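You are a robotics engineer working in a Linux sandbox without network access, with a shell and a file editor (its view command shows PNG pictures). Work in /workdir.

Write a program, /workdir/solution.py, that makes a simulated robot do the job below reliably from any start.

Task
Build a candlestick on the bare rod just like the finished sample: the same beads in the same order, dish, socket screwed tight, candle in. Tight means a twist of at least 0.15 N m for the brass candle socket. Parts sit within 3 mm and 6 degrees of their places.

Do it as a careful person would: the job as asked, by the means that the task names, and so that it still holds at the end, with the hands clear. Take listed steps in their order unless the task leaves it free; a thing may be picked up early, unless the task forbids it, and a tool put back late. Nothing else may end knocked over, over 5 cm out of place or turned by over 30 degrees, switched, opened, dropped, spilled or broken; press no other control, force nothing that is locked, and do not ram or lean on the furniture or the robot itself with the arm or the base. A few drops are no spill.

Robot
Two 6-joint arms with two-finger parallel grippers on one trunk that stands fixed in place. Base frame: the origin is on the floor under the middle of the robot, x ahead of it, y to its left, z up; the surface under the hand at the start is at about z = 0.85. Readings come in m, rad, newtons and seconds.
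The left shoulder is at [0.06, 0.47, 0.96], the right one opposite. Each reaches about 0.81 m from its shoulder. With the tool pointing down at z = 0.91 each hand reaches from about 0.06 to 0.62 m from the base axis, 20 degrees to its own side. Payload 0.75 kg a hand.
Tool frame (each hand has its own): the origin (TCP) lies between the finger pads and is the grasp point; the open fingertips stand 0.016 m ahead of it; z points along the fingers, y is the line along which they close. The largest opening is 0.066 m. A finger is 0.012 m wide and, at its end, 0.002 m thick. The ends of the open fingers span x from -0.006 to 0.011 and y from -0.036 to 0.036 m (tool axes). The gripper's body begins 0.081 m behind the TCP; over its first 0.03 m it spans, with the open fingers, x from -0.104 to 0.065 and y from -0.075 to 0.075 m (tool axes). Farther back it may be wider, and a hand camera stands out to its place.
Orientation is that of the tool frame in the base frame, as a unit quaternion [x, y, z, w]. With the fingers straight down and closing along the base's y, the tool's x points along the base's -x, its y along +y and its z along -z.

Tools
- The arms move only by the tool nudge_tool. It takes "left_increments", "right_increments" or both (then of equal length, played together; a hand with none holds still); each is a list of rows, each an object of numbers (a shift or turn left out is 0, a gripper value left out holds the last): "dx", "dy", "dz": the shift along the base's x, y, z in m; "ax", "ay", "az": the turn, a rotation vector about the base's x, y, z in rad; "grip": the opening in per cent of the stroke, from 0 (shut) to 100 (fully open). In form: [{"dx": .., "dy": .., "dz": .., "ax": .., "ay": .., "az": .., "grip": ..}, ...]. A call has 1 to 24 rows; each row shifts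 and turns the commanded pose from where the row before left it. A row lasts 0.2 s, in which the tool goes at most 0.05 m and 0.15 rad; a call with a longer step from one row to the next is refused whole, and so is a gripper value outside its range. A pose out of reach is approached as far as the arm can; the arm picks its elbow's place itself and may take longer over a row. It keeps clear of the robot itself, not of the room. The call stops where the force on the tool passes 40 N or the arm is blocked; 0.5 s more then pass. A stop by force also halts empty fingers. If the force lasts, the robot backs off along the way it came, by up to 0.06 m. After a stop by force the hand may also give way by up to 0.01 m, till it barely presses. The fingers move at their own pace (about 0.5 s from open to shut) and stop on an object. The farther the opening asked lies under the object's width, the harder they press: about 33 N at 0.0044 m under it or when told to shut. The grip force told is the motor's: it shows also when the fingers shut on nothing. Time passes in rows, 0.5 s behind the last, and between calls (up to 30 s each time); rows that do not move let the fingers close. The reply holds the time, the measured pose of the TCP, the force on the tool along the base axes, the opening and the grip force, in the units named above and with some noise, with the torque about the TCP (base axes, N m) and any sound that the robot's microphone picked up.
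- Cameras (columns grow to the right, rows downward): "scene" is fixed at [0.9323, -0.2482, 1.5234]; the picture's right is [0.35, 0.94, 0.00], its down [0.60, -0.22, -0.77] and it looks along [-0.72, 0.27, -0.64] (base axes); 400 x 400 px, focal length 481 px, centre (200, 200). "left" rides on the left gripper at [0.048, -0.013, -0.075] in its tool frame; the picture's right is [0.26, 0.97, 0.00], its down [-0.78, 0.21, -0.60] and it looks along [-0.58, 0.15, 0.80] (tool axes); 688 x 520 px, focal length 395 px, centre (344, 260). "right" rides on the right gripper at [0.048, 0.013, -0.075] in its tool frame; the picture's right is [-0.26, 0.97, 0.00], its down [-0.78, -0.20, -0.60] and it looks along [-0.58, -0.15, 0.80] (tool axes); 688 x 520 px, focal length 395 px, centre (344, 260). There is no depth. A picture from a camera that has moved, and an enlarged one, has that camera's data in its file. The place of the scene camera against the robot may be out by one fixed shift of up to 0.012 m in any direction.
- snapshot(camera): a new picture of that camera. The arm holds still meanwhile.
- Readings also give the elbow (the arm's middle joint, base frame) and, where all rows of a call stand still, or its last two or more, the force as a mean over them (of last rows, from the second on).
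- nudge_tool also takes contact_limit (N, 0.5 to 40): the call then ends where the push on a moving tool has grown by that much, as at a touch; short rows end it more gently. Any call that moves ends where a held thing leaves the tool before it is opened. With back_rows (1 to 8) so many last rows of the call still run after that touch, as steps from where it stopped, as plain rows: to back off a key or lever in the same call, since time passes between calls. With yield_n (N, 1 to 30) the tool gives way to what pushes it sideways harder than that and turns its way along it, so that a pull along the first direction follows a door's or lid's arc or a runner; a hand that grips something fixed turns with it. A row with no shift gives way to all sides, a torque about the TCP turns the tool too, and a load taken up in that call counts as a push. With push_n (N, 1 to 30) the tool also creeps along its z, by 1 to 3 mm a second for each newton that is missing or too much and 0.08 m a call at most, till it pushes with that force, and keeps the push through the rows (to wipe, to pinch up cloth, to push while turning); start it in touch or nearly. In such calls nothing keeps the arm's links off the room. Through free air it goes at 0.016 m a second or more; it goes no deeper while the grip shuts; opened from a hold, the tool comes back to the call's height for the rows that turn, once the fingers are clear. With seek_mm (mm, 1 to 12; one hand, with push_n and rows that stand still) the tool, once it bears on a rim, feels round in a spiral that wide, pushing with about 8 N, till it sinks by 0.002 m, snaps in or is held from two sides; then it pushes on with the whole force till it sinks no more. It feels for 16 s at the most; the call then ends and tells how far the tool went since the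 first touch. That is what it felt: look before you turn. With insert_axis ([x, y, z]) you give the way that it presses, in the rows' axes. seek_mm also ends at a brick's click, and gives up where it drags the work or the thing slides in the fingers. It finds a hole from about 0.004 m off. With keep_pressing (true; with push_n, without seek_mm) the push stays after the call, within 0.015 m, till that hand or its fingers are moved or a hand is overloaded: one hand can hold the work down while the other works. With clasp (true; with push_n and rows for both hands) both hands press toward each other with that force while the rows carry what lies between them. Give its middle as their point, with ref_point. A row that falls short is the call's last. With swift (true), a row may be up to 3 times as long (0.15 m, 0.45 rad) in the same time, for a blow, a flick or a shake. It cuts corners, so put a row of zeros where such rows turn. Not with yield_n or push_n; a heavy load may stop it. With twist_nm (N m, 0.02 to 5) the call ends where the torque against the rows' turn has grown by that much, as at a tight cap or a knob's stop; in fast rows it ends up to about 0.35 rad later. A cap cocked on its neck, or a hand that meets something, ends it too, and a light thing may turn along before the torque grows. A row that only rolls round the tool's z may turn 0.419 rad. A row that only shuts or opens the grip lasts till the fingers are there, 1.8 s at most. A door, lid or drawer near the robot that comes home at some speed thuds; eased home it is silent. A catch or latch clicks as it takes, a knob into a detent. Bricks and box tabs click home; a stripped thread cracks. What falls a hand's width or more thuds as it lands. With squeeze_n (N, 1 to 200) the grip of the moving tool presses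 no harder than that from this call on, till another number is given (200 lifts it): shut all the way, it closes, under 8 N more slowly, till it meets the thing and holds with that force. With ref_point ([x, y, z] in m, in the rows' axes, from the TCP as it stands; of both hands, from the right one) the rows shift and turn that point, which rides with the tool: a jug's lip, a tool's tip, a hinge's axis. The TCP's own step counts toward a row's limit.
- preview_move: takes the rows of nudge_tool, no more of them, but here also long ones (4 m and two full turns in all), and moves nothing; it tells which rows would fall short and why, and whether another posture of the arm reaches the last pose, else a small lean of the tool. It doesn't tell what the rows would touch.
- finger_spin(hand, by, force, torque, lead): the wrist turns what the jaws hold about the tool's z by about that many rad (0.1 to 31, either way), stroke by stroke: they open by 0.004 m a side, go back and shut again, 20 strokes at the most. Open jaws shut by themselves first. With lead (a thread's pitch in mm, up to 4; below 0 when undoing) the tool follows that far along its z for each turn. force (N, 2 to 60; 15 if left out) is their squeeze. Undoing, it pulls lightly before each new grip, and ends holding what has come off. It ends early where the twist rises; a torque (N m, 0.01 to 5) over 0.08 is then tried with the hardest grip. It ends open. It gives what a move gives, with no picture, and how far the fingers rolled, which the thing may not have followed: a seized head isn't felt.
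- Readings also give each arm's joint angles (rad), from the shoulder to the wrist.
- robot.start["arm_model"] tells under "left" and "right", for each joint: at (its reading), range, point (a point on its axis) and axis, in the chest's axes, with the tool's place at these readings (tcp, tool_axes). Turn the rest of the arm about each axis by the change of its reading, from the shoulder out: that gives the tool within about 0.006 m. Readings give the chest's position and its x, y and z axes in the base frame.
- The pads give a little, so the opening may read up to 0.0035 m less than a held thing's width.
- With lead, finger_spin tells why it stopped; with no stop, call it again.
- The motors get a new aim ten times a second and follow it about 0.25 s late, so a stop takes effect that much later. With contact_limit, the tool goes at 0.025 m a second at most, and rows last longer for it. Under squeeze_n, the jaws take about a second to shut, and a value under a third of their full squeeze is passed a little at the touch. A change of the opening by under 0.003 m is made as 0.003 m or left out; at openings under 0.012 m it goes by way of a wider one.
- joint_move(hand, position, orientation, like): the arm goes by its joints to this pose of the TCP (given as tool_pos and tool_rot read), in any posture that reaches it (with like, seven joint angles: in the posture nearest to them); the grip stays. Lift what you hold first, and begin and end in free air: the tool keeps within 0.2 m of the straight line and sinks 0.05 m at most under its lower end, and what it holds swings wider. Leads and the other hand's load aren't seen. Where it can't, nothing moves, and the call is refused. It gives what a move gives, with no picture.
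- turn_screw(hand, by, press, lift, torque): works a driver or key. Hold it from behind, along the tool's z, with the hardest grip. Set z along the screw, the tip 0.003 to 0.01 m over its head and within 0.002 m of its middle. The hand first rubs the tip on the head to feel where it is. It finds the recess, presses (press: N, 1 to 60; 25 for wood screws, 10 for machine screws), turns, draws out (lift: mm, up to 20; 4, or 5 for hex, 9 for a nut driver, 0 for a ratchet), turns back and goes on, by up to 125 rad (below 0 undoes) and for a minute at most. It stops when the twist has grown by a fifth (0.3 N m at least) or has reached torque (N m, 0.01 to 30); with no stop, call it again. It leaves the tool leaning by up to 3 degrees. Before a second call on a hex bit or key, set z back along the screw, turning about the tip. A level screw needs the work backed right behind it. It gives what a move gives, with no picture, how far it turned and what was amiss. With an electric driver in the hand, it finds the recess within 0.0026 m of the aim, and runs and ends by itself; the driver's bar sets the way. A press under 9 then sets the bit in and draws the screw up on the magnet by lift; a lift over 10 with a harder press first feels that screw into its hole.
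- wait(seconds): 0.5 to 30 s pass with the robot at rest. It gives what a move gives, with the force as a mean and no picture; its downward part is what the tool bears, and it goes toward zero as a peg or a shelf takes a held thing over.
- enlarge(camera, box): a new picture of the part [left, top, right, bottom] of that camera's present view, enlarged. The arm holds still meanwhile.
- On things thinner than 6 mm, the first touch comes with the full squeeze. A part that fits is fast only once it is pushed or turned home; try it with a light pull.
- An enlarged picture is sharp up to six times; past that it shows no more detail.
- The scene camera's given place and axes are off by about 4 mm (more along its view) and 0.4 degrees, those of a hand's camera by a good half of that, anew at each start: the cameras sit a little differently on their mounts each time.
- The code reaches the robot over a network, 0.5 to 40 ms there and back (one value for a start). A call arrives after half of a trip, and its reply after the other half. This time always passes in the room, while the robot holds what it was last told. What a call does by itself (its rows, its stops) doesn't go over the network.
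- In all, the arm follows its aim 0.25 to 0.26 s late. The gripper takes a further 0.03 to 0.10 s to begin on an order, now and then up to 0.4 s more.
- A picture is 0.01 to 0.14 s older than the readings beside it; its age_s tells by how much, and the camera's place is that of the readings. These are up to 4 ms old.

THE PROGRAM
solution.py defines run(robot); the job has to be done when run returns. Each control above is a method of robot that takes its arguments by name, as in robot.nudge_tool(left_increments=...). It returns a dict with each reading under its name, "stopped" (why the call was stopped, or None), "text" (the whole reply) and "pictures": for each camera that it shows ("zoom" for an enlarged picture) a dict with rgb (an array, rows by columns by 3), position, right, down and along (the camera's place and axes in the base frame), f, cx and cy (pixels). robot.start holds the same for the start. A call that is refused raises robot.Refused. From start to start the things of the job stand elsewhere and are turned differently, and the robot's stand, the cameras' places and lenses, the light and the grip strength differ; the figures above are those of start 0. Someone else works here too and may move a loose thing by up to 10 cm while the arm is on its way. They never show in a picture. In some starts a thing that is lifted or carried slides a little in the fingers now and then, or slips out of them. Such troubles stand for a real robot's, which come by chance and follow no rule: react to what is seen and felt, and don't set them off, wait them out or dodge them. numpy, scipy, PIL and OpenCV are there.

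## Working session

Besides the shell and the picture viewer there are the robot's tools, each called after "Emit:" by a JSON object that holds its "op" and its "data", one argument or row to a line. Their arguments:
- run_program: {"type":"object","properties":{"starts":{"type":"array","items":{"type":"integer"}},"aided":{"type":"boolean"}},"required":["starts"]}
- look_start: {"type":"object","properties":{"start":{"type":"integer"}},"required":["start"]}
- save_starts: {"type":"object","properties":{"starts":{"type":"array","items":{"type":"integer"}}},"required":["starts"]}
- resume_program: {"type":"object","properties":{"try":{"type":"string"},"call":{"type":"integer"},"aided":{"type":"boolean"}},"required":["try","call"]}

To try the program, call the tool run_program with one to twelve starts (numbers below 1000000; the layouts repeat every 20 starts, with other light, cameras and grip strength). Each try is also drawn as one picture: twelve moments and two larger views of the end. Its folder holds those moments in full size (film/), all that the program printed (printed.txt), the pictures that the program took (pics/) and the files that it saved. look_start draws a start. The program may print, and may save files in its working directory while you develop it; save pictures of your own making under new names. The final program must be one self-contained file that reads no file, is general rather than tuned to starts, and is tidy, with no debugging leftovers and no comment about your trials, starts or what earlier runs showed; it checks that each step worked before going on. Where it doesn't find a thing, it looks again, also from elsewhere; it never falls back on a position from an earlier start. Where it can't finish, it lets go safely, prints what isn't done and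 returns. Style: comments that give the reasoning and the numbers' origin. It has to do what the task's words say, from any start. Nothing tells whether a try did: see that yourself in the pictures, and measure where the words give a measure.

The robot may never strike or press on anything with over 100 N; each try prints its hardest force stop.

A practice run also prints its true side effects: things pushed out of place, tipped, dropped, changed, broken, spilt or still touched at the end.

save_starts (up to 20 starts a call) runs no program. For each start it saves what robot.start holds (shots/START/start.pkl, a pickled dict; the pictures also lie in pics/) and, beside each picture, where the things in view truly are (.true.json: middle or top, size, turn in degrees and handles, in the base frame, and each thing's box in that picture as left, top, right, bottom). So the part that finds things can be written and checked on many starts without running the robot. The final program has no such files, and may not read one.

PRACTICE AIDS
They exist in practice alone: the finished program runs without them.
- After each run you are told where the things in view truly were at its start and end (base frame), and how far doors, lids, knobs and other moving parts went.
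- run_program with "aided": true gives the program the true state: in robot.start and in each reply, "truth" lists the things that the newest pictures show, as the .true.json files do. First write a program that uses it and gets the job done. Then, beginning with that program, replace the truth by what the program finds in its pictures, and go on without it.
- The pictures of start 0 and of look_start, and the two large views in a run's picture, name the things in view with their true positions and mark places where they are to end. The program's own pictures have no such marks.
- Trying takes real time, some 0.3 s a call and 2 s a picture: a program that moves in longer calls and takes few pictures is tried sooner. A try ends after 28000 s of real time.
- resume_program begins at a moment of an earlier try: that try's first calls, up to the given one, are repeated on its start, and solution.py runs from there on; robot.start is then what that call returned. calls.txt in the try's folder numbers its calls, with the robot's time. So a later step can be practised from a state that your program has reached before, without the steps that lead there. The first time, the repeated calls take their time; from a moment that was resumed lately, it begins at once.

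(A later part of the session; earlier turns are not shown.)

```bash
cd /workdir; cat > solution.py <<'E'
import numpy as np, pickle
def run(robot):
    s=robot.start
    print([k for k in s])
    for box in ([320,115,400,195],[320,185,400,265],[195,165,265,235],[195,215,265,285],[30,260,100,330],[80,205,150,275],[270,230,340,300],[100,250,170,320]):
        r=robot.enlarge(camera='scene',box=box)
        p=r['pictures']['zoom']
        print({k:(v.shape if k=='rgb' else v) for k,v in p.items()}, r['clock'])
    print(r['text'])
    r=robot.enlarge(camera='left',box=[250,70,450,400])
    p=r['pictures']['zoom']
    print({k:(v.shape if k=='rgb' else v) for k,v in p.items()}, r['clock'])
    r=robot.nudge_tool(right_increments=[dict(dz=0.02)]*3,left_increments=[dict(dx=-0.02,dz=0.02)]*3)
    print(r['text']); print(list(r), list(r.get('pictures',{})))
    r=robot.snapshot(camera='right')
    print(r['text']); print(list(r), list(r.get('pictures',{})))
    r=robot.preview_move(right_increments=[dict(dz=0.3)])
    print(r['text']); print(list(r))
    r=robot.wait(seconds=0.5)
    print(r['text']); print(list(r))
    print(r.get('truth'))
E
```

```text
(no output)
```

Emit:
{"op": "run_program", "data": {
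  "starts": [0],
  "aided": true
}}

```text
start 0: the program crashed; ended at 0 s after 1 calls; force stops 0; side effects: none; picture: runs/002_start0/film.png
truly, at the start (base frame, m): candlestick foot middle [0.35, 0.022, 0.939], turned -86.0 degrees; teal cone bead middle [0.351, -0.186, 0.86], turned -40.0 degrees; yellow ball bead middle [0.26, 0.008, 0.863], turned 159.0 degrees; purple ring bead middle [0.457, -0.054, 0.857], turned -79.0 degrees; pink drum bead middle [0.312, 0.238, 0.861], turned -4.0 degrees; black disc bead middle [0.275, -0.088, 0.856], turned -93.0 degrees; orange spindle bead middle [0.323, 0.142, 0.86], turned -43.0 degrees; green ball bead middle [0.275, -0.231, 0.863], turned -159.0 degrees; grey drip dish middle [0.441, 0.135, 0.855], turned -88.0 degrees; cream candle middle [0.27, -0.177, 0.89], turned 46.0 degrees; brass candle socket middle [0.375, -0.306, 0.865], turned 119.0 degrees; finished sample candlestick middle [0.405, 0.256, 0.98], turned -83.0 degrees; blue ball bead middle [0.356, -0.08, 0.863], turned -90.0 degrees; clean paper cup middle [0.54, 0.285, 0.892], turned -95.0 degrees; candle block middle [0.438, -0.17, 0.862], turned -90.0 degrees; clean paper cup middle [0.55, 0.19, 0.892], turned -40.0 degrees
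truly, at the end (base frame, m): candlestick foot middle [0.35, 0.022, 0.939], turned -86.0 degrees; teal cone bead middle [0.351, -0.186, 0.86], turned -40.0 degrees; yellow ball bead middle [0.26, 0.008, 0.863], turned 159.0 degrees; purple ring bead middle [0.457, -0.054, 0.857], turned -79.0 degrees; pink drum bead middle [0.312, 0.238, 0.861], turned -4.0 degrees; black disc bead middle [0.275, -0.088, 0.856], turned -93.0 degrees; orange spindle bead middle [0.323, 0.142, 0.86], turned -43.0 degrees; green ball bead middle [0.275, -0.231, 0.863], turned -159.0 degrees; grey drip dish middle [0.441, 0.135, 0.855], turned -88.0 degrees; cream candle middle [0.27, -0.177, 0.89], turned 46.0 degrees; brass candle socket middle [0.375, -0.306, 0.865], turned 119.0 degrees; finished sample candlestick middle [0.405, 0.256, 0.98], turned -83.0 degrees; blue ball bead middle [0.356, -0.08, 0.863], turned -90.0 degrees; clean paper cup middle [0.54, 0.285, 0.892], turned -95.0 degrees; candle block middle [0.438, -0.17, 0.862], turned -90.0 degrees; clean paper cup middle [0.55, 0.19, 0.892], turned -40.0 degrees
['stopped', 'text', 'clock', 'left_tool_pos', 'left_tool_rot', 'left_ft_force', 'left_wrist_torque', 'left_gripper_width', 'left_grasp_force', 'left_joint angles', 'left_elbow', 'right_tool_pos', 'right_tool_rot', 'right_ft_force', 'right_wrist_torque', 'right_gripper_width', 'right_grasp_force', 'right_joint angles', 'right_elbow', 'chest position', 'chest axes', 'truth', 'pictures', 'arm_model']
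Traceback (most recent call last):
  File "solution.py", line 8, in run
    print({k:(v.shape if k=='rgb' else v) for k,v in p.items()}, r['clock'])
                                                                 ~^^^^^^^^^
KeyError: 'clock'
```

```bash
cd /workdir; sed -i "s/, r\['clock'\])/, list(r))/" solution.py
```

```text
(no output)
```

Emit:
{"op": "run_program", "data": {
  "starts": [0],
  "aided": true
}}

```text
start 0: the program ran to its end; ended at 3 s after 13 calls; force stops 0; side effects: none; picture: runs/003_start0/film.png
truly, at the start (base frame, m): candlestick foot middle [0.35, 0.022, 0.939], turned -86.0 degrees; teal cone bead middle [0.351, -0.186, 0.86], turned -40.0 degrees; yellow ball bead middle [0.26, 0.008, 0.863], turned 159.0 degrees; purple ring bead middle [0.457, -0.054, 0.857], turned -79.0 degrees; pink drum bead middle [0.312, 0.238, 0.861], turned -4.0 degrees; black disc bead middle [0.275, -0.088, 0.856], turned -93.0 degrees; orange spindle bead middle [0.323, 0.142, 0.86], turned -43.0 degrees; green ball bead middle [0.275, -0.231, 0.863], turned -159.0 degrees; grey drip dish middle [0.441, 0.135, 0.855], turned -88.0 degrees; cream candle middle [0.27, -0.177, 0.89], turned 46.0 degrees; brass candle socket middle [0.375, -0.306, 0.865], turned 119.0 degrees; finished sample candlestick middle [0.405, 0.256, 0.98], turned -83.0 degrees; blue ball bead middle [0.356, -0.08, 0.863], turned -90.0 degrees; clean paper cup middle [0.54, 0.285, 0.892], turned -95.0 degrees; candle block middle [0.438, -0.17, 0.862], turned -90.0 degrees; clean paper cup middle [0.55, 0.19, 0.892], turned -40.0 degrees
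truly, at the end (base frame, m): candlestick foot middle [0.35, 0.022, 0.939], turned -86.0 degrees; teal cone bead middle [0.351, -0.186, 0.86], turned -40.0 degrees; yellow ball bead middle [0.26, 0.008, 0.863], turned 159.0 degrees; purple ring bead middle [0.457, -0.054, 0.857], turned -79.0 degrees; pink drum bead middle [0.312, 0.238, 0.861], turned -4.0 degrees; black disc bead middle [0.275, -0.088, 0.856], turned -93.0 degrees; orange spindle bead middle [0.323, 0.142, 0.86], turned -43.0 degrees; green ball bead middle [0.275, -0.231, 0.863], turned -159.0 degrees; grey drip dish middle [0.441, 0.135, 0.855], turned -88.0 degrees; cream candle middle [0.27, -0.177, 0.89], turned 46.0 degrees; brass candle socket middle [0.375, -0.306, 0.865], turned 119.0 degrees; finished sample candlestick middle [0.405, 0.256, 0.98], turned -83.0 degrees; blue ball bead middle [0.356, -0.08, 0.863], turned -90.0 degrees; candle block middle [0.438, -0.17, 0.862], turned -90.0 degrees; red ring bead middle [0.452, 0.03, 0.857], turned -90.0 degrees; clean paper cup middle [0.54, 0.285, 0.892], turned -95.0 degrees
ight_wrist_torque', 'right_gripper_width', 'right_grasp_force', 'right_joint angles', 'right_elbow', 'chest position', 'chest axes', 'truth', 'pictures']
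[{'name': 'candlestick foot', 'centre': [0.35, 0.022, 0.939], 'size': [0.104, 0.104, 0.178], 'yaw': -86.0, 'tilt': 0, 'foot_top_z': [0.85, 1.028]}, {'name': 'teal cone bead', 'centre': [0.351, -0.186, 0.86], 'size': [0.05, 0.05, 0.02], 'yaw': -40.0, 'tilt': 0, 'foot_top_z': [0.85, 0.87]}, {'name': 'yellow ball bead', 'centre': [0.26, 0.008, 0.863], 'size': [0.031, 0.031, 0.026], 'yaw': 159.0, 'tilt': 0, 'foot_top_z': [0.85, 0.876]}, {'name': 'purple ring bead', 'centre': [0.457, -0.054, 0.857], 'size': [0.049, 0.049, 0.015], 'yaw': -79.0, 'tilt': 0, 'foot_top_z': [0.85, 0.865]}, {'name': 'pink drum bead', 'centre': [0.312, 0.238, 0.861], 'size': [0.034, 0.034, 0.021], 'yaw': -4.0, 'tilt': 0, 'foot_top_z': [0.85, 0.871]}, {'name': 'black disc bead', 'centre': [0.275, -0.088, 0.856], 'size': [0.047, 0.047, 0.012], 'yaw': -93.0, 'tilt': 0, 'foot_top_z': [0.85, 0.862]}, {'name': 'orange spindle bead', 'centre': [0.323, 0.142, 0.86], 'size': [0.044, 0.044, 0.02], 'yaw': -43.0, 'tilt': 0, 'foot_top_z': [0.85, 0.87]}, {'name': 'green ball bead', 'centre': [0.275, -0.231, 0.863], 'size': [0.031, 0.031, 0.026], 'yaw': -159.0, 'tilt': 0, 'foot_top_z': [0.85, 0.876]}, {'name': 'grey drip dish', 'centre': [0.441, 0.135, 0.855], 'size': [0.056, 0.056, 0.009], 'yaw': -88.0, 'tilt': 0, 'foot_top_z': [0.85, 0.859]}, {'name': 'cream candle', 'centre': [0.27, -0.177, 0.89], 'size': [0.021, 0.021, 0.08], 'yaw': 46.0, 'tilt': 0, 'foot_top_z': [0.85, 0.93]}, {'name': 'brass candle socket', 'centre': [0.375, -0.306, 0.865], 'size': [0.028, 0.028, 0.03], 'yaw': 119.0, 'tilt': 0, 'foot_top_z': [0.85, 0.88]}, {'name': 'finished sample candlestick', 'centre': [0.405, 0.256, 0.98], 'size': [0.104, 0.104, 0.26], 'yaw': -83.0, 'tilt': 0, 'foot_top_z': [0.85, 1.11]}, {'name': 'blue ball bead', 'centre':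 [0.356, -0.08, 0.863], 'size': [0.031, 0.031, 0.026], 'yaw': -90.0, 'tilt': 0, 'foot_top_z': [0.85, 0.876]}, {'name': 'candle block', 'centre': [0.438, -0.17, 0.862], 'size': [0.05, 0.05, 0.024], 'yaw': -90.0, 'tilt': 0, 'foot_top_z': [0.85, 0.874]}, {'name': 'red ring bead', 'centre': [0.452, 0.03, 0.857], 'size': [0.049, 0.049, 0.015], 'yaw': -90.0, 'tilt': 0, 'foot_top_z': [0.85, 0.865]}, {'name': 'clean paper cup', 'centre': [0.54, 0.285, 0.892], 'size': [0.075, 0.073, 0.083], 'yaw': -95.0, 'tilt': 0, 'foot_top_z': [0.85, 0.933]}]
```

```bash
cd /workdir; ls runs/003_start0 runs/003_start0/pics; cut -c1-330 runs/003_start0/printed.txt | sed -n '2,75p'; cat runs/003_start0/calls.txt | cut -c1-200
```

```text
runs/003_start0:
calls.txt
film
film.png
pics
printed.txt
solution.py

runs/003_start0/pics:
000_left.json
000_left.png
000_right.json
000_right.png
000_scene.json
000_scene.png
001_zoom.json
001_zoom.png
002_zoom.json
002_zoom.png
003_zoom.json
003_zoom.png
004_zoom.json
004_zoom.png
005_zoom.json
005_zoom.png
006_zoom.json
006_zoom.png
007_zoom.json
007_zoom.png
008_zoom.json
008_zoom.png
009_zoom.json
009_zoom.png
011_right.json
011_right.png
{'position': array([ 0.9323, -0.2482,  1.5234]), 'right': array([0.3466, 0.938 , 0.    ]), 'down': array([ 0.6033, -0.2229, -0.7658]), 'along': array([-0.7183,  0.2654, -0.6431]), 'f': 2403.7, 'cx': -600.0, 'cy': 425.0, 'age_s': 0.078, 'rgb': (400, 400, 3)} ['stopped', 'text', '5.00 times; it has an f, cx and cy of its own', 'tr
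{'position': array([ 0.9323, -0.2482,  1.5234]), 'right': array([0.3466, 0.938 , 0.    ]), 'down': array([ 0.6033, -0.2229, -0.7658]), 'along': array([-0.7183,  0.2654, -0.6431]), 'f': 2403.7, 'cx': -600.0, 'cy': 75.0, 'age_s': 0.075, 'rgb': (400, 400, 3)} ['stopped', 'text', '5.00 times; it has an f, cx and cy of its own', 'tru
{'position': array([ 0.9323, -0.2482,  1.5234]), 'right': array([0.3466, 0.938 , 0.    ]), 'down': array([ 0.6033, -0.2229, -0.7658]), 'along': array([-0.7183,  0.2654, -0.6431]), 'f': 2747.0, 'cx': 28.6, 'cy': 200.0, 'age_s': 0.095, 'rgb': (400, 400, 3)} ['stopped', 'text', '5.71 times; it has an f, cx and cy of its own', 'trut
{'position': array([ 0.9323, -0.2482,  1.5234]), 'right': array([0.3466, 0.938 , 0.    ]), 'down': array([ 0.6033, -0.2229, -0.7658]), 'along': array([-0.7183,  0.2654, -0.6431]), 'f': 2747.0, 'cx': 28.6, 'cy': -85.7, 'age_s': 0.068, 'rgb': (400, 400, 3)} ['stopped', 'text', '5.71 times; it has an f, cx and cy of its own', 'trut
{'position': array([ 0.9323, -0.2482,  1.5234]), 'right': array([0.3466, 0.938 , 0.    ]), 'down': array([ 0.6033, -0.2229, -0.7658]), 'along': array([-0.7183,  0.2654, -0.6431]), 'f': 2747.0, 'cx': 971.4, 'cy': -342.9, 'age_s': 0.098, 'rgb': (400, 400, 3)} ['stopped', 'text', '5.71 times; it has an f, cx and cy of its own', 'tr
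{'position': array([ 0.9323, -0.2482,  1.5234]), 'right': array([0.3466, 0.938 , 0.    ]), 'down': array([ 0.6033, -0.2229, -0.7658]), 'along': array([-0.7183,  0.2654, -0.6431]), 'f': 2747.0, 'cx': 685.7, 'cy': -28.6, 'age_s': 0.095, 'rgb': (400, 400, 3)} ['stopped', 'text', '5.71 times; it has an f, cx and cy of its own', 'tru
{'position': array([ 0.9323, -0.2482,  1.5234]), 'right': array([0.3466, 0.938 , 0.    ]), 'down': array([ 0.6033, -0.2229, -0.7658]), 'along': array([-0.7183,  0.2654, -0.6431]), 'f': 2747.0, 'cx': -400.0, 'cy': -171.4, 'age_s': 0.092, 'rgb': (400, 400, 3)} ['stopped', 'text', '5.71 times; it has an f, cx and cy of its own', 't
{'position': array([ 0.9323, -0.2482,  1.5234]), 'right': array([0.3466, 0.938 , 0.    ]), 'down': array([ 0.6033, -0.2229, -0.7658]), 'along': array([-0.7183,  0.2654, -0.6431]), 'f': 2747.0, 'cx': 571.4, 'cy': -285.7, 'age_s': 0.088, 'rgb': (400, 400, 3)} ['stopped', 'text', '5.71 times; it has an f, cx and cy of its own', 'tr
5.71 times; it has an f, cx and cy of its own
{'position': array([0.2977, 0.2253, 1.1441]), 'right': array([-0.2549,  0.967 ,  0.0067]), 'down': array([0.7814, 0.2019, 0.5905]), 'along': array([ 0.5696,  0.1557, -0.807 ]), 'f': 621.7, 'cx': 334.5, 'cy': 299.4, 'age_s': 0.084, 'rgb': (520, 688, 3)} ['stopped', 'text', '1.58 times; it has an f, cx and cy of its own', 'truth',
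clock: 1.4
left_tool_pos: [0.2868, 0.2369, 1.1208]
left_tool_rot: [0.001, 1.0, 0.01, -0.011]
left_ft_force: [0.5, 0.0, -2.7]
left_wrist_torque: [-0.12, -0.11, -0.02]
left_gripper_width: 0.066
left_grasp_force: 0.0
left_joint angles: [0.798, -0.077, 0.0, 1.457, 0.003, 1.791, 0.796]
left_elbow: [0.0849, 0.4439, 1.2641]
right_tool_pos: [0.275, -0.0921, 1.1304]
right_tool_rot: [-0.002, 1.0, -0.003, -0.003]
right_ft_force: [-4.3, -7.9, -5.3]
right_wrist_torque: [0.07, -0.12, 0.0]
right_gripper_width: 0.066
right_grasp_force: 0.2
right_joint angles: [1.052, 0.34, 0.0, 0.866, 0.002, 1.944, 1.049]
right_elbow: [0.1369, -0.334, 1.2229]
left joints allow a turn about the tool's z of: [3.84, -2.094]
right joints allow a turn about the tool's z of: [1.92, -4.014]
chest position: [-0.0003, -0.0002, 0.9602]
chest axes: [[1.0, 0.0, 0.0], [0.0, 1.0, 0.0], [0.0, 0.0, 1.0]]
['stopped', 'text', 'clock', 'left_tool_pos', 'left_tool_rot', 'left_ft_force', 'left_wrist_torque', 'left_gripper_width', 'left_grasp_force', 'left_joint angles', 'left_elbow', 'right_tool_pos', 'right_tool_rot', 'right_ft_force', 'right_wrist_torque', 'right_gripper_width', 'right_grasp_force', 'right_joint angles', 'right_elb
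taken
['stopped', 'text', 'taken', 'truth', 'pictures'] ['right']
right hand would fall short: row 1 (row 1: joint 5 at its end (1 is at the shoulder); short by 0.26 m and 0.0 rad; no clear posture reaches the last pose from here)
['stopped', 'text', 'right hand would fall short', 'truth', 'pictures']
clock: 2.5
left_tool_pos: [0.2857, 0.2368, 1.1215]
left_tool_rot: [0.001, 1.0, 0.01, -0.011]
left_ft_force: [1.0, 0.0, -2.9]
left_mean force: [0.75, -0.44, -3.2]
left_wrist_torque: [-0.12, -0.11, -0.04]
left_gripper_width: 0.066
left_grasp_force: 0.1
left_joint angles: [0.799, -0.079, 0.0, 1.456, 0.003, 1.792, 0.798]
left_elbow: [0.0849, 0.4439, 1.2641]
right_tool_pos: [0.2751, -0.0922, 1.1313]
right_tool_rot: [-0.002, 1.0, -0.003, -0.003]
right_ft_force: [-3.9, -6.3, -5.2]
right_mean force: [-4.51, -7.39, -5.73]
right_wrist_torque: [0.05, -0.1, -0.02]
right_gripper_width: 0.066
right_grasp_force: 0.0
right_joint angles: [1.052, 0.342, 0.0, 0.86, 0.002, 1.948, 1.049]
right_elbow: [0.138, -0.3339, 1.2229]
chest position: [-0.0003, -0.0002, 0.9602]
chest axes: [[1.0, 0.0, 0.0], [0.0, 1.0, 0.0], [0.0, 0.0, 1.0]]
['stopped', 'text', 'clock', 'left_tool_pos', 'left_tool_rot', 'left_ft_force', 'left_mean force', 'left_wrist_torque', 'left_gripper_width', 'left_grasp_force', 'left_joint angles', 'left_elbow', 'right_tool_pos', 'right_tool_rot', 'right_ft_force', 'right_mean force', 'right_wrist_torque', 'right_gripper_width', 'right_grasp_f
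[{'name': 'candlestick foot', 'centre': [0.35, 0.022, 0.939], 'size': [0.104, 0.104, 0.178], 'yaw': -86.0, 'tilt': 0, 'foot_top_z': [0.85, 1.028]}, {'name': 'teal cone bead', 'centre': [0.351, -0.186, 0.86], 'size': [0.05, 0.05, 0.02], 'yaw': -40.0, 'tilt': 0, 'foot_top_z': [0.85, 0.87]}, {'name': 'yellow ball bead', 'centre': [
1 0.1 s enlarge
2 0.1 s enlarge
3 0.1 s enlarge
4 0.1 s enlarge
5 0.2 s enlarge
6 0.2 s enlarge
7 0.2 s enlarge
8 0.3 s enlarge
9 0.3 s enlarge
10 1.4 s nudge_tool
11 1.5 s snapshot
12 1.5 s preview_move
13 2.5 s wait
```

```bash
cd /workdir; cat > dev/mont.py <<'E'
import sys
from PIL import Image, ImageDraw
out,cols,w=sys.argv[1],int(sys.argv[2]),int(sys.argv[3]); fs=sys.argv[4:]
ims=[Image.open(f).convert('RGB') for f in fs]
ims=[i.resize((w,int(i.height*w/i.width)),Image.LANCZOS) for i in ims]
h=max(i.height for i in ims)
m=Image.new('RGB',(cols*w,h*((len(ims)+cols-1)//cols)))
for k,(i,f) in enumerate(zip(ims,fs)):
    ImageDraw.Draw(i).text((3,3),f.split('/')[-1][:-4],fill=(255,255,0))
    m.paste(i,(w*(k%cols),h*(k//cols)))
m.save(out)
E
python3 dev/mont.py dev/m.png 4 400 runs/003_start0/pics/00[1-8]_zoom.png
```

```text
(no output)
```

View /workdir/dev/m.png

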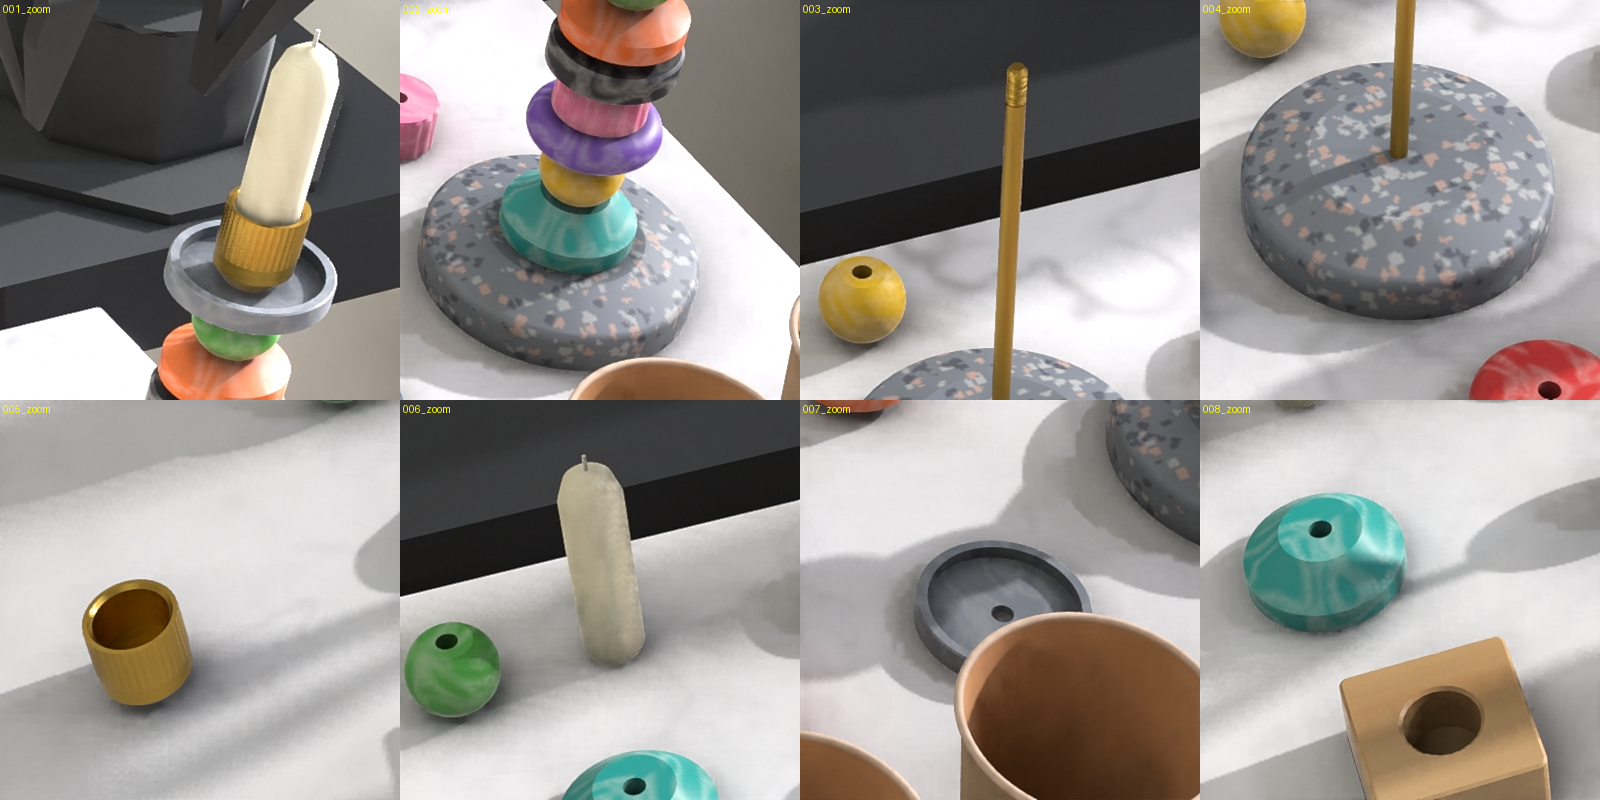

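```bash
cd /workdir; cat > dev/base.py <<'E'
import numpy as np, pickle, cv2
from scipy.spatial.transform import Rotation as Rot
SH={'left':np.array([0.06,0.47,0.96]),'right':np.array([0.06,-0.47,0.96])}
def tool_rot(yaw,tilt):
    return Rot.from_euler('z',yaw).as_matrix()@Rot.from_euler('y',-tilt).as_matrix()@np.diag([-1.,1,-1])
class B:
    def __init__(s,robot):
        s.r=robot; s.last=robot.start; s.log=[]
    def rec(s,tag,r,**k):
        if 'clock' in r: s.last=r
        d={a:b for a,b in r.items() if a not in('pictures',)}
        d.update(tag=tag,**k)
        if r.get('pictures'): d['pics']={c:{a:b for a,b in p.items() if a!='rgb'} for c,p in r['pictures'].items()}
        s.log.append(d); return r
    def pose(s,h): return np.array(s.last[h+'_tool_pos']),Rot.from_quat(s.last[h+'_tool_rot']).as_matrix()
    def nudge(s,h,rows,tag='n',**k):
        return s.rec(tag,s.r.nudge_tool(**{h+'_increments':rows},**k),rows=rows,hand=h)
    def step(s,h,d,w=(0,0,0),v=0.03,tag='step',pad=0,**k):
        d=np.array(d,float);w=np.array(w,float)
        n=int(max(1,np.ceil(np.linalg.norm(d)/v),np.ceil(np.linalg.norm(w)/0.12)))
        row=dict(zip(['dx','dy','dz','ax','ay','az'],map(float,np.r_[d,w]/n)))
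        rows=[row]*n+[dict(dx=0)]*pad
        while rows:
            r=s.nudge(h,rows[:24],tag,**k); rows=rows[24:]
            if r['stopped']: print('stopped',r['stopped']); break
        return r
    def go(s,h,p,R,it=1,**k):
        for i in range(it):
            p0,R0=s.pose(h)
            r=s.step(h,np.array(p)-p0,Rot.from_matrix(R@R0.T).as_rotvec(),**k)
        return r
    def snap(s,c,tag='snap'):
        r=s.rec(tag,s.r.snapshot(camera=c),state={a:b for a,b in s.last.items() if a not in('pictures','truth','text')}); return r['pictures'][c]
    def zoom(s,c,box,tag='zoom'):
        r=s.rec(tag,s.r.enlarge(camera=c,box=[float(b) for b in box])); return r['pictures']['zoom']
    def wait(s,t=0.5): return s.rec('wait',s.r.wait(seconds=t))
    def thing(s,key):
        for d in [s.r.start]+s.log:
            for t in d.get('truth') or []:
                if key in t['name']: f=t
        return f
    def save(s): pickle.dump(dict(log=s.log,start={a:b for a,b in s.r.start.items() if a!='pictures'}),open('log.pkl','wb'))
E
cat > dev/e1.py <<'E'
def run(robot):
    b=B(robot)
    try:
        b.step('left',[-0.1,0.08,0.05])
        h='right'
        foot=np.array(b.thing('foot')['centre'])
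        az=np.arctan2(*(foot-SH[h])[1::-1])
        R=tool_rot(az,np.radians(35))
        p=np.r_[foot[:2],1.07]
        b.go(h,b.pose(h)[0]+[0,-0.03,0.03],R)
        for i in range(5):
            b.go(h,p,R); q,Q=b.pose(h)
            print('go',np.round((q-p)*1e3,1),np.round(np.degrees(Rot.from_matrix(Q@R.T).as_rotvec()),2),b.last[h+'_ft_force'])
        for i in range(2):
            b.wait(1); q,Q=b.pose(h);print('wait',np.round((q-p)*1e3,1))
        b.snap(h)
        for ax in range(3):
            for sg,n in ((1,6),(-1,12),(1,6)):
                out=[]
                for i in range(n):
                    d=np.zeros(3);d[ax]=sg*0.001
                    b.step(h,d); q,Q=b.pose(h); out.append('%.1f,%.1f,%.1f'%tuple((q-p)*1e3))
                print(ax,sg,' | '.join(out),b.last[h+'_ft_force'])
                b.snap(h)
    finally: b.save()
E
cat dev/base.py dev/e1.py > solution.py
cat > dev/show.sh <<'E'
#!/bin/bash
d=$(ls -d /workdir/runs/*_start$1 | tail -1); echo $d; cut -c1-${2:-260} $d/printed.txt
E
chmod +x dev/show.sh
```

```text
(no output)
```

Emit:
{"op": "run_program", "data": {
  "starts": [0],
  "aided": true
}}

```text
start 0: the program ran to its end; ended at 65 s after 91 calls; force stops 0; side effects: none; picture: runs/004_start0/film.png
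truly, at the start (base frame, m): candlestick foot middle [0.35, 0.022, 0.939], turned -86.0 degrees; teal cone bead middle [0.351, -0.186, 0.86], turned -40.0 degrees; yellow ball bead middle [0.26, 0.008, 0.863], turned 159.0 degrees; purple ring bead middle [0.457, -0.054, 0.857], turned -79.0 degrees; pink drum bead middle [0.312, 0.238, 0.861], turned -4.0 degrees; black disc bead middle [0.275, -0.088, 0.856], turned -93.0 degrees; orange spindle bead middle [0.323, 0.142, 0.86], turned -43.0 degrees; green ball bead middle [0.275, -0.231, 0.863], turned -159.0 degrees; grey drip dish middle [0.441, 0.135, 0.855], turned -88.0 degrees; cream candle middle [0.27, -0.177, 0.89], turned 46.0 degrees; brass candle socket middle [0.375, -0.306, 0.865], turned 119.0 degrees; finished sample candlestick middle [0.405, 0.256, 0.98], turned -83.0 degrees; blue ball bead middle [0.356, -0.08, 0.863], turned -90.0 degrees; clean paper cup middle [0.54, 0.285, 0.892], turned -95.0 degrees; candle block middle [0.438, -0.17, 0.862], turned -90.0 degrees; clean paper cup middle [0.55, 0.19, 0.892], turned -40.0 degrees
truly, at the end (base frame, m): candlestick foot middle [0.35, 0.022, 0.939], turned -86.0 degrees; teal cone bead middle [0.351, -0.186, 0.86], turned -40.0 degrees; yellow ball bead middle [0.26, 0.008, 0.863], turned 159.0 degrees; purple ring bead middle [0.457, -0.054, 0.857], turned -79.0 degrees; pink drum bead middle [0.312, 0.238, 0.861], turned -4.0 degrees; black disc bead middle [0.275, -0.088, 0.856], turned -93.0 degrees; orange spindle bead middle [0.323, 0.142, 0.86], turned -43.0 degrees; green ball bead middle [0.275, -0.231, 0.863], turned -159.0 degrees; grey drip dish middle [0.441, 0.135, 0.855], turned -88.0 degrees; cream candle middle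 [0.27, -0.177, 0.89], turned 46.0 degrees; brass candle socket middle [0.375, -0.306, 0.865], turned 119.0 degrees; blue ball bead middle [0.356, -0.08, 0.863], turned -90.0 degrees; red ring bead middle [0.452, 0.03, 0.857], turned -90.0 degrees; finished sample candlestick middle [0.405, 0.256, 0.98], turned -83.0 degrees; clean paper cup middle [0.55, 0.0, 0.892], turned -80.0 degrees; clean paper cup middle [0.54, 0.095, 0.892], turned -125.0 degrees
go [-1.7 -6.3  4. ] [ 1.   -0.38  0.06] [-2.9, -6.4, -2.3]
go [0.9 1.4 0.3] [ 0.16 -0.32 -0.01] [-3.5, -6.8, -2.8]
go [1.1 1.8 0.4] [-0.06 -0.15 -0.06] [0.4, 0.0, 1.9]
go [ 0.3  0.8 -3. ] [-0.29 -0.03  0.04] [2.5, 3.7, 2.5]
go [-1.1  1.4 -3.4] [0.03 0.57 0.09] [1.5, 1.5, 0.4]
wait [-1.2  1.1 -3.6]
wait [-1.2  1.  -3.6]
0 1 -1.1,0.9,-3.6 | 0.1,0.4,-3.4 | 0.5,-0.1,-3.3 | 1.7,-1.0,-3.2 | 1.9,-1.0,-3.0 | 2.8,-1.3,-2.2 [-4.2, -4.6, -4.2]
0 -1 2.9,-1.3,-1.7 | 2.9,-1.2,-1.7 | 2.4,-0.9,-1.7 | 2.1,-0.4,-1.7 | 1.5,-0.3,-2.0 | 0.3,0.0,-3.3 | -0.6,0.5,-3.9 | -1.3,0.6,-3.9 | -2.2,1.0,-4.1 | -3.2,1.5,-4.8 | -4.4,0.9,-7.6 | -6.1,1.6,-7.9 [3.3, 5.8, 4.0]
0 1 -6.2,1.6,-8.0 | -6.1,1.5,-8.0 | -4.9,0.8,-8.0 | -3.8,0.4,-7.9 | -2.9,-0.1,-7.6 | -2.1,-0.3,-7.4 [-2.5, -3.1, -3.4]
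1 1 -2.0,0.1,-5.6 | -1.4,0.5,-4.3 | -1.7,1.2,-0.7 | -1.8,1.4,-0.4 | -1.8,1.9,1.2 | -2.2,3.2,2.5 [-3.5, -6.6, -3.3]
1 -1 -2.2,3.3,2.6 | -2.2,3.3,2.6 | -2.1,3.3,2.5 | -2.5,2.9,0.2 | -2.5,2.2,-1.3 | -1.6,1.6,-1.5 | -1.6,0.3,-4.4 | -1.4,-0.2,-6.4 | -1.3,-0.7,-7.2 | -0.9,-1.5,-10.3 | -0.9,-1.7,-10.7 | -0.6,-2.8,-12.2 [4.3, 7.4, 2.2]
1 1 -0.6,-2.9,-12.2 | -0.6,-2.9,-12.0 | -0.6,-2.9,-11.8 | -0.6,-2.6,-11.3 | -1.1,-1.7,-8.8 | -1.0,-1.1,-7.0 [-2.1, -4.3, -3.1]
2 1 -1.2,-1.2,-6.8 | -1.3,-1.2,-5.9 | -1.3,-1.2,-4.8 | -1.5,-1.3,-3.5 | -1.0,-0.9,-0.2 | -1.1,-0.7,0.0 [-2.1, -2.7, -2.6]
2 -1 -1.1,-0.7,0.2 | -1.2,-0.6,0.3 | -1.1,-0.5,0.5 | -0.9,-0.1,0.7 | -0.7,0.4,0.1 | -0.6,0.5,0.0 | -0.6,0.5,-0.5 | -0.9,0.1,-3.8 | -0.9,0.1,-3.9 | -0.8,0.1,-4.9 | -0.8,0.2,-5.4 | -0.6,0.4,-6.8 [1.5, 3.9, 2.8]
2 1 -0.7,0.4,-6.9 | -0.7,0.4,-7.0 | -0.9,0.1,-7.2 | -1.2,-0.3,-7.2 | -1.4,-0.6,-7.3 | -1.3,-1.0,-6.0 [-1.8, -3.8, -3.3]
```

```bash
cd /workdir; cat > dev/kin.py <<'E'
import numpy as np,pickle
from scipy.spatial.transform import Rotation as Rot
J=[0,1,3,4,5,6]
class Kin:
    def __init__(s,start,h):
        m=start['arm_model'][h]; s.at=np.array(m['at'])[J]; s.rng=np.array(m['range'])[J]
        C=np.array(start['chest axes']).T; c=np.array(start['chest position'])
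        s.pt=np.array(m['point'])[J]+[0,0,0.96]; s.ax=np.array(m['axis'])[J]; s.ax/=np.linalg.norm(s.ax,axis=1)[:,None]
        s.tcp=np.array(m['tcp'])+[0,0,0.96]; s.R0=Rot.from_matrix(np.array(m['tool_axes']).T).as_matrix()
    def fk(s,q,jac=False):
        R=np.eye(3);t=np.zeros(3);A=[];P=[]
        for i in range(6):
            A.append(R@s.ax[i]);P.append(R@s.pt[i]+t)
            Ri=Rot.from_rotvec(s.ax[i]*(q[i]-s.at[i])).as_matrix()
            t=t+R@(s.pt[i]-Ri@s.pt[i]);R=R@Ri
        p=R@s.tcp+t
        if jac:
            A=np.array(A);P=np.array(P)
            return p,R@s.R0,np.vstack([np.cross(A,p-P).T,A.T])
        return p,R@s.R0
    def ik(s,p,R,q):
        q=np.array(q,float)
        for i in range(30):
            a,A,Jm=s.fk(q,True)
            e=np.r_[p-a,Rot.from_matrix(R@A.T).as_rotvec()]
            if np.abs(e).max()<1e-7: break
            q+=np.clip(np.linalg.solve(Jm.T@Jm+1e-6*np.eye(6),Jm.T@e),-.3,.3)
        return q
E
cat > dev/a1.py <<'E'
import sys; sys.path.insert(0,'dev')
from kin import *
np.set_printoptions(precision=1,suppress=True,linewidth=200)
L=pickle.load(open('runs/004_start0/log.pkl','rb')); st=L['start']; h='right'; K=Kin(st,h)
p=np.array(st[h+'_tool_pos']);R=Rot.from_quat(st[h+'_tool_rot']).as_matrix()
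print(K.fk(K.at)[0],p)
q0=None
for d in L['log']:
    if d.get('hand')!=h: continue
    for r in d['rows']:
        p=p+[r.get(k,0) for k in('dx','dy','dz')]; R=Rot.from_rotvec([r.get(k,0) for k in('ax','ay','az')]).as_matrix()@R
    q=np.array(d[h+'_joint angles'])[J]; qc=K.ik(p,R,q)
    pm=np.array(d[h+'_tool_pos']);Rm=Rot.from_quat(d[h+'_tool_rot']).as_matrix()
    qm=K.ik(pm,Rm,q)
    if q0 is None or d['clock']<5: q0=qm
    print('%5.1f'%d['clock'],(qm-q0)*1e3,'cmd-act',(qc-qm)*1e3,'rd',(q-qm)*1e3,d[h+'_ft_force'])
E
python3 dev/a1.py | awk 'NR<34 || NR%3==0'
```

```text
[ 0.3 -0.1  1.1] [ 0.3 -0.1  1.1]
  4.1 [0. 0. 0. 0. 0. 0.] cmd-act [  8.5 -23.9  19.2 -25.4 -24.7  22.1] rd [-0.1 -0.1 -1.  -1.9  0.7  1.9] [2.4, 4.0, 3.3]
  5.8 [  34.8  493.7 -539.1  -45.2   -0.9   54.3] cmd-act [ 11.5   8.4 -10.3 -33.2  -7.7  27.4] rd [ 0.1  0.2 -2.9 -0.7  2.6  1.6] [-2.9, -6.4, -2.3]
  6.7 [  41.2  532.2 -589.8  -56.8   24.5   63.3] cmd-act [ 10.2   5.5  -7.3 -28.2  -2.4  24.6] rd [-1.2  0.8  0.8  1.   0.2 -0.4] [-3.5, -6.8, -2.8]
  7.4 [  41.3  537.1 -599.5  -56.9   34.1   64.5] cmd-act [  9.   -2.5   6.1 -23.9  -7.3  22. ] rd [-1.3 -1.1  3.5  1.1 -2.4 -1.5] [0.4, 0.0, 1.9]
  8.1 [  41.3  534.6 -586.1  -56.1   27.7   62.5] cmd-act [  7.8  -8.1   6.1 -20.6  -5.9  21.6] rd [-1.4  1.3 -1.9  0.2  1.   0.4] [2.5, 3.7, 2.5]
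  8.8 [  40.1  534.1 -584.2  -43.    26.8   60.5] cmd-act [  7.8 -13.1   4.1 -30.4  -3.5  23.2] rd [-0.2  1.8 -1.8 -0.9  2.   2.5] [1.5, 1.5, 0.4]
 12.7 [  39.5  533.6 -583.5  -42.4   28.4   62.6] cmd-act [  6.5 -10.6   0.4 -29.7  -4.1  18.8] rd [ 0.4  0.3 -2.5 -0.4  1.3 -1.6] [-1.3, -0.5, -1.6]
 13.4 [  36.7  534.4 -585.3  -40.5   29.5   59.2] cmd-act [  7.4  -9.4  -0.8 -30.2  -4.3  19.8] rd [ 0.2 -0.4 -0.7 -0.3  2.2  0.7] [-0.9, -2.0, -1.8]
 14.1 [  35.7  535.2 -587.9  -40.7   33.9   58.3] cmd-act [  6.5  -8.3  -1.2 -28.7  -7.6  18.5] rd [-0.8 -1.3 -0.1 -0.1 -0.2 -0.4] [-2.5, -4.4, -3.0]
 14.9 [  32.4  534.6 -587.3  -38.5   33.9   54.5] cmd-act [  7.9  -5.7  -4.8 -29.6  -6.7  20.1] rd [ 0.5 -0.7 -0.7 -0.3 -0.2 -0.5] [-2.8, -3.3, -2.8]
 15.6 [  32.1  535.  -588.6  -38.3   34.8   54. ] cmd-act [  6.4  -4.1  -6.5 -28.5  -6.6  18.2] rd [-0.1 -1.1  0.6 -0.6 -1.1 -0.1] [-2.4, -3.0, -2.0]
 16.3 [  29.7  534.2 -589.1  -35.9   33.5   51. ] cmd-act [  6.8  -1.3  -9.1 -29.6  -4.3  19. ] rd [ 0.2  1.7 -1.9 -1.   0.2 -0.1] [-4.2, -4.6, -4.2]
 17.1 [  29.4  534.2 -590.5  -35.3   34.5   49.5] cmd-act [  9.   -3.3  -4.6 -31.5  -6.2  22.7] rd [ 0.5  1.8 -0.5 -1.6  1.2  1.4] [-0.7, -1.2, -0.3]
 17.9 [  29.5  534.5 -591.   -35.4   34.6   49.7] cmd-act [ 10.8  -5.6  -1.1 -32.7  -7.4  24.9] rd [ 0.4  1.4 -0.  -1.5  1.1  1.3] [-0.4, -0.6, -1.9]
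 18.6 [  30.8  534.5 -591.   -36.2   34.6   51.2] cmd-act [ 11.4  -7.6   1.9 -33.2  -8.4  25.6] rd [-0.9  1.4 -0.  -0.6  1.1 -0.2] [-0.3, 0.0, -0.1]
 19.3 [  31.9  535.6 -592.6  -37.    35.2   52.5] cmd-act [ 12.2 -10.6   6.5 -33.8  -9.9  26.6] rd [0.  0.4 1.6 0.1 0.5 0.4] [1.4, 2.3, 1.5]
 20.1 [  33.2  534.7 -590.2  -37.8   33.7   54. ] cmd-act [ 12.9 -11.7   7.1 -34.3  -9.4  27.4] rd [-0.2 -0.7 -0.8  0.9  0.  -0. ] [2.5, 2.9, 1.0]
 20.8 [  35.2  534.7 -586.9  -37.8   32.7   55.2] cmd-act [ 12.7 -13.7   6.8 -35.6  -9.4  28.4] rd [-0.3 -0.8 -1.1 -1.   1.   2.7] [2.1, 4.8, 3.1]
 21.5 [  37.1  535.6 -586.9  -37.9   33.5   57.1] cmd-act [ 12.8 -16.5   9.7 -36.8 -11.1  28.9] rd [-0.1 -1.7  0.9 -2.9 -1.8  2.8] [1.4, 3.2, 1.2]
 22.2 [  38.5  534.6 -585.3  -38.9   32.9   58.8] cmd-act [ 13.2 -17.4  11.  -37.2 -11.5  29.5] rd [ 0.4 -0.6  1.3 -2.  -1.2  2.2] [2.7, 5.1, 2.3]
 23.0 [  40.6  534.1 -583.9  -40.3   32.    61.3] cmd-act [ 13.  -18.8  12.5 -37.1 -11.5  29.3] rd [ 1.3 -0.2 -0.1 -2.5 -0.2  1.6] [3.1, 4.8, 2.5]
 23.7 [  43.8  534.4 -582.3  -44.4   31.    65.6] cmd-act [ 11.8 -21.   13.8 -34.4 -11.5  27.3] rd [ 0.2 -0.4  0.3  0.5  0.7  0.3] [3.4, 6.0, 1.5]
 24.4 [  45.7  534.6 -576.   -46.5   31.9   69.1] cmd-act [ 11.8 -23.1  10.4 -33.6 -13.3  26.1] rd [ 0.2 -0.6  2.1  0.7 -2.2 -1.2] [3.5, 4.9, 2.7]
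 25.2 [  49.7  533.6 -573.6  -49.2   30.4   73.8] cmd-act [  9.7 -24.   10.8 -32.3 -12.7  23.7] rd [-0.7  0.4 -0.4  1.3 -1.7 -1.9] [3.3, 5.8, 4.0]
 25.9 [  49.9  533.4 -572.9  -49.3   30.    74.1] cmd-act [  7.6 -21.9   7.3 -30.8 -11.3  21.2] rd [-0.9  0.6 -1.1  1.4 -1.3 -2.1] [3.2, 4.8, 1.8]
 26.7 [  49.6  533.2 -572.7  -49.1   29.9   73.7] cmd-act [  6.  -19.9   4.2 -29.7 -10.4  19.2] rd [-0.6  0.7  0.7  1.2 -1.2 -1.8] [1.7, 4.3, 1.6]
 27.4 [  46.7  532.3 -570.8  -47.7   27.6   68.7] cmd-act [  6.9 -17.1  -0.6 -29.7  -7.1  21.9] rd [ 0.2  0.6 -1.2 -0.1  1.1  1.3] [1.3, 3.5, 1.4]
 28.1 [  44.4  533.  -572.   -46.8   27.8   67.9] cmd-act [  7.3 -15.8  -2.3 -29.3  -6.4  20.3] rd [-0.5 -0.  -0.   1.   0.9 -2. ] [-0.2, 0.1, -1.3]
 28.9 [  41.5  532.5 -571.9  -42.9   27.3   63.8] cmd-act [  8.4 -13.3  -5.3 -31.9  -4.9  22.1] rd [ 0.5  0.5 -2.1 -1.   1.4  1.1] [-2.7, -3.7, -1.9]
 29.6 [  39.7  533.4 -573.9  -41.7   28.4   61.8] cmd-act [  8.2 -12.3  -6.2 -31.7  -5.1  21.9] rd [ 0.2 -0.4 -0.1 -2.1  0.3  1.2] [-2.5, -3.1, -3.4]
 30.4 [  40.   532.  -576.   -41.8   27.1   61. ] cmd-act [  9.   -7.5  -9.3 -32.3  -2.1  23.9] rd [-0.   1.  -1.  -2.   1.6  1.9] [-2.2, -4.0, -2.1]
 31.1 [  39.3  534.6 -584.4  -41.4   32.9   60.3] cmd-act [ 10.8  -6.8  -6.  -33.5  -6.   25.9] rd [ 0.6 -1.7  2.4 -2.5 -1.2  2.7] [-3.1, -4.4, -2.8]
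 33.3 [  41.9  533.2 -597.   -44.    37.6   64.5] cmd-act [ 11.5   4.8  -9.  -33.   -5.3  25.4] rd [ 0.   0.8 -1.   0.2 -0.9  0.4] [-3.9, -6.6, -3.4]
 35.6 [  43.8  535.3 -603.7  -44.1   39.    65.4] cmd-act [  8.5  -0.7   3.  -32.2  -8.6  23.3] rd [ 0.2  0.7  0.7  0.3 -0.3  0.6] [-0.4, -1.6, -0.3]
 37.8 [  43.9  534.1 -591.1  -46.2   33.3   67. ] cmd-act [  5.2  -9.7   5.8 -28.   -8.3  17.9] rd [ 0.1  1.8 -3.9  2.3  3.4 -1.1] [1.9, 3.9, 2.4]
 40.0 [  39.   534.1 -577.7  -42.3   29.9   61.2] cmd-act [  6.8 -19.7   7.7 -29.6 -10.1  19.9] rd [-0.   1.9 -3.3 -0.5  1.8 -0.2] [2.4, 5.0, 1.8]
 42.2 [  36.3  535.6 -569.1  -40.3   28.8   58.9] cmd-act [  6.1 -31.2  14.1 -29.3 -14.1  18.3] rd [ 0.7 -1.7  2.1 -0.6 -2.1 -0.9] [4.2, 7.1, 2.3]
 44.4 [  34.1  532.4 -560.   -38.3   23.2   54.3] cmd-act [  9.3 -24.7  -0.  -32.1  -6.8  24.2] rd [ 0.8  0.5 -2.  -0.6  1.5  1.7] [1.5, 2.4, -0.6]
 46.6 [  35.5  532.7 -569.5  -36.6   28.1   56. ] cmd-act [ 11.3 -15.   -5.5 -36.1  -6.5  26.4] rd [ 1.5  0.2 -0.5 -2.3 -1.4  1.9] [-1.9, -3.6, -2.8]
 48.8 [  37.2  532.1 -576.9  -40.1   32.8   58.8] cmd-act [ 10.7 -10.7 -10.4 -33.2  -2.7  24.6] rd [-0.3  0.9 -0.  -0.8  0.9  1.1] [-1.9, -4.0, -3.3]
 51.0 [  37.   531.3 -592.9  -39.9   44.8   57.7] cmd-act [ 10.9  -9.3  -5.3 -33.2  -4.4  25.5] rd [-0.   1.7 -2.  -0.9  2.9  2.2] [-2.2, -4.6, -2.6]
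 53.3 [  37.7  532.  -595.7  -40.4   46.8   58.6] cmd-act [ 10.2 -10.2   1.1 -32.8  -9.8  24.7] rd [ 1.2  1.  -0.3 -0.4  0.9  1.4] [-1.0, -1.7, 0.0]
 55.5 [  38.6  532.2 -593.   -43.    37.7   61.9] cmd-act [  9.3 -11.    9.3 -30.4 -11.   21.6] rd [ 0.3  0.8 -2.   2.1  3.  -2. ] [3.5, 3.0, 2.3]
 57.7 [  38.   531.5 -579.7  -40.8   27.1   58.8] cmd-act [  9.9 -10.8   6.7 -32.7 -10.6  25. ] rd [ 0.9  1.4 -1.3 -0.1 -0.4  1.2] [2.6, 4.2, 2.8]
 59.9 [  38.2  531.7 -574.6  -41.5   21.4   60.9] cmd-act [  9.8 -11.2  12.  -32.2 -15.1  23.2] rd [ 0.8  1.2  0.6  0.6 -1.7 -0.9] [1.8, 3.6, 2.3]
 62.1 [  38.2  532.4 -570.3  -41.4   16.5   60.8] cmd-act [  9.7 -11.9   4.3 -32.1  -6.8  23.1] rd [ 0.7  0.5  0.3  0.6 -0.8 -0.9] [0.0, 0.0, -0.3]
 64.3 [  38.1  530.7 -568.3  -40.5   20.8   58.6] cmd-act [  9.9  -9.8  -8.2 -33.   -0.9  25.1] rd [ 0.9  2.3 -1.6 -0.4  0.9  1.3] [-1.3, -1.5, -2.0]
```

```bash
cd /workdir; ls runs/004_start0/pics | grep png; python3 dev/mont.py dev/m.png 2 688 $(ls runs/004_start0/pics/*right.png | sed -n 2p) runs/004_start0/film/$(ls runs/004_start0/film | tail -1); ls runs/004_start0/film
```

```text
000_left.png
000_right.png
000_scene.png
012_right.png
019_right.png
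034_right.png
042_right.png
050_right.png
065_right.png
072_right.png
080_right.png
095_right.png
103_right.png
00_0s.png
01_6s.png
02_12s.png
03_22s.png
04_27s.png
05_33s.png
06_38s.png
07_43s.png
08_48s.png
09_58s.png
10_64s.png
11_65s.png
```

View /workdir/dev/m.png

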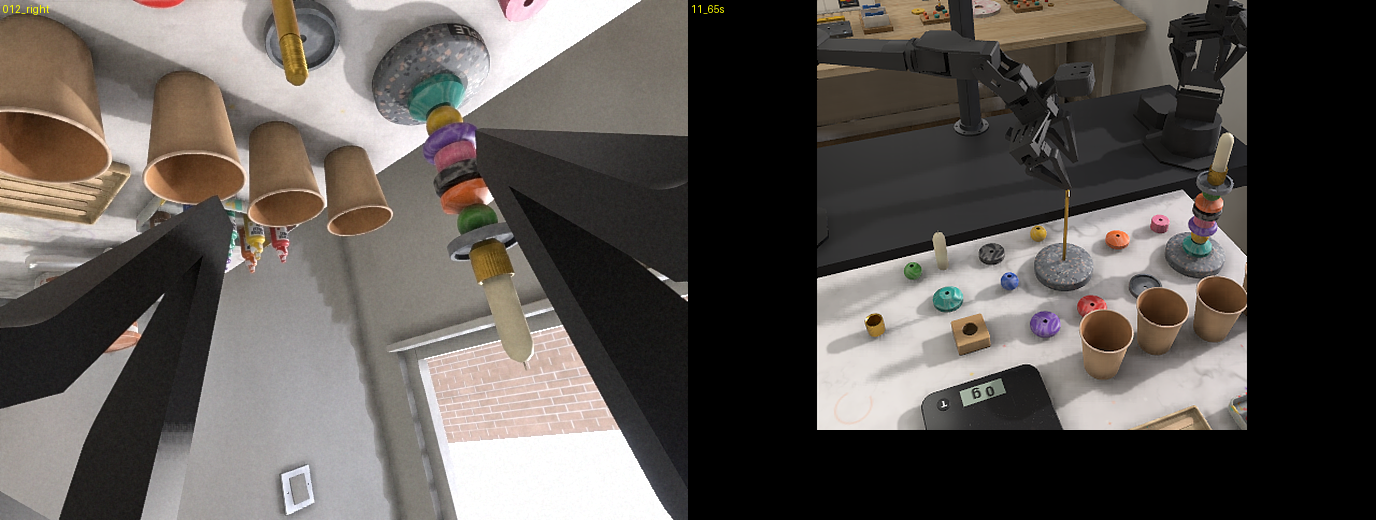

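```bash
cd /workdir; cat >> dev/base.py <<'E'
def proj(p,X):
    d=np.asarray(X)-p['position']; z=d@p['along']
    return np.stack([p['cx']+p['f']*(d@p['right'])/z,p['cy']+p['f']*(d@p['down'])/z],-1)
def zoom_at(b,h,X,half):
    p=b.snap(h); u=proj(p,X); H,W=p['rgb'].shape[:2]; hw=half*W/H
    u=np.clip(u,[hw,half],[W-hw,H-half])
    return b.zoom(h,[u[0]-hw,u[1]-half,u[0]+hw,u[1]+half])
E
cat > dev/e2.py <<'E'
def run(robot):
    b=B(robot)
    try:
        b.step('left',[-0.1,0.08,0.05])
        h='right'; K=Kin(robot.start,h)
        foot=np.array(b.thing('foot')['centre'])
        az=np.arctan2(*(foot-SH[h])[1::-1])
        R=tool_rot(az,np.radians(35))
        p=np.r_[foot[:2],1.08]
        b.go(h,b.pose(h)[0]+[0,-0.03,0.03],R)
        b.go(h,p,R,it=2)
        qc=K.ik(*b.pose(h),np.array(b.last[h+'_joint angles'])[J])
        for j,st in enumerate([.002,.007,.006,.003,.004,.003]):
            for sg,n in ((1,6),(-1,12),(1,12),(-1,6)):
                for i in range(n):
                    p0,R0=K.fk(qc); qc=qc.copy(); qc[j]+=sg*st; p1,R1=K.fk(qc)
                    b.step(h,p1-p0,Rot.from_matrix(R1@R0.T).as_rotvec(),tag=('j',j,qc))
                    if j in(0,3,5) and n==12 and i in (2,5,8,11): b.snap(h,tag=('s',j))
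    finally: b.save()
E
cat dev/base.py dev/kin.py dev/e2.py > solution.py
```

```text
(no output)
```

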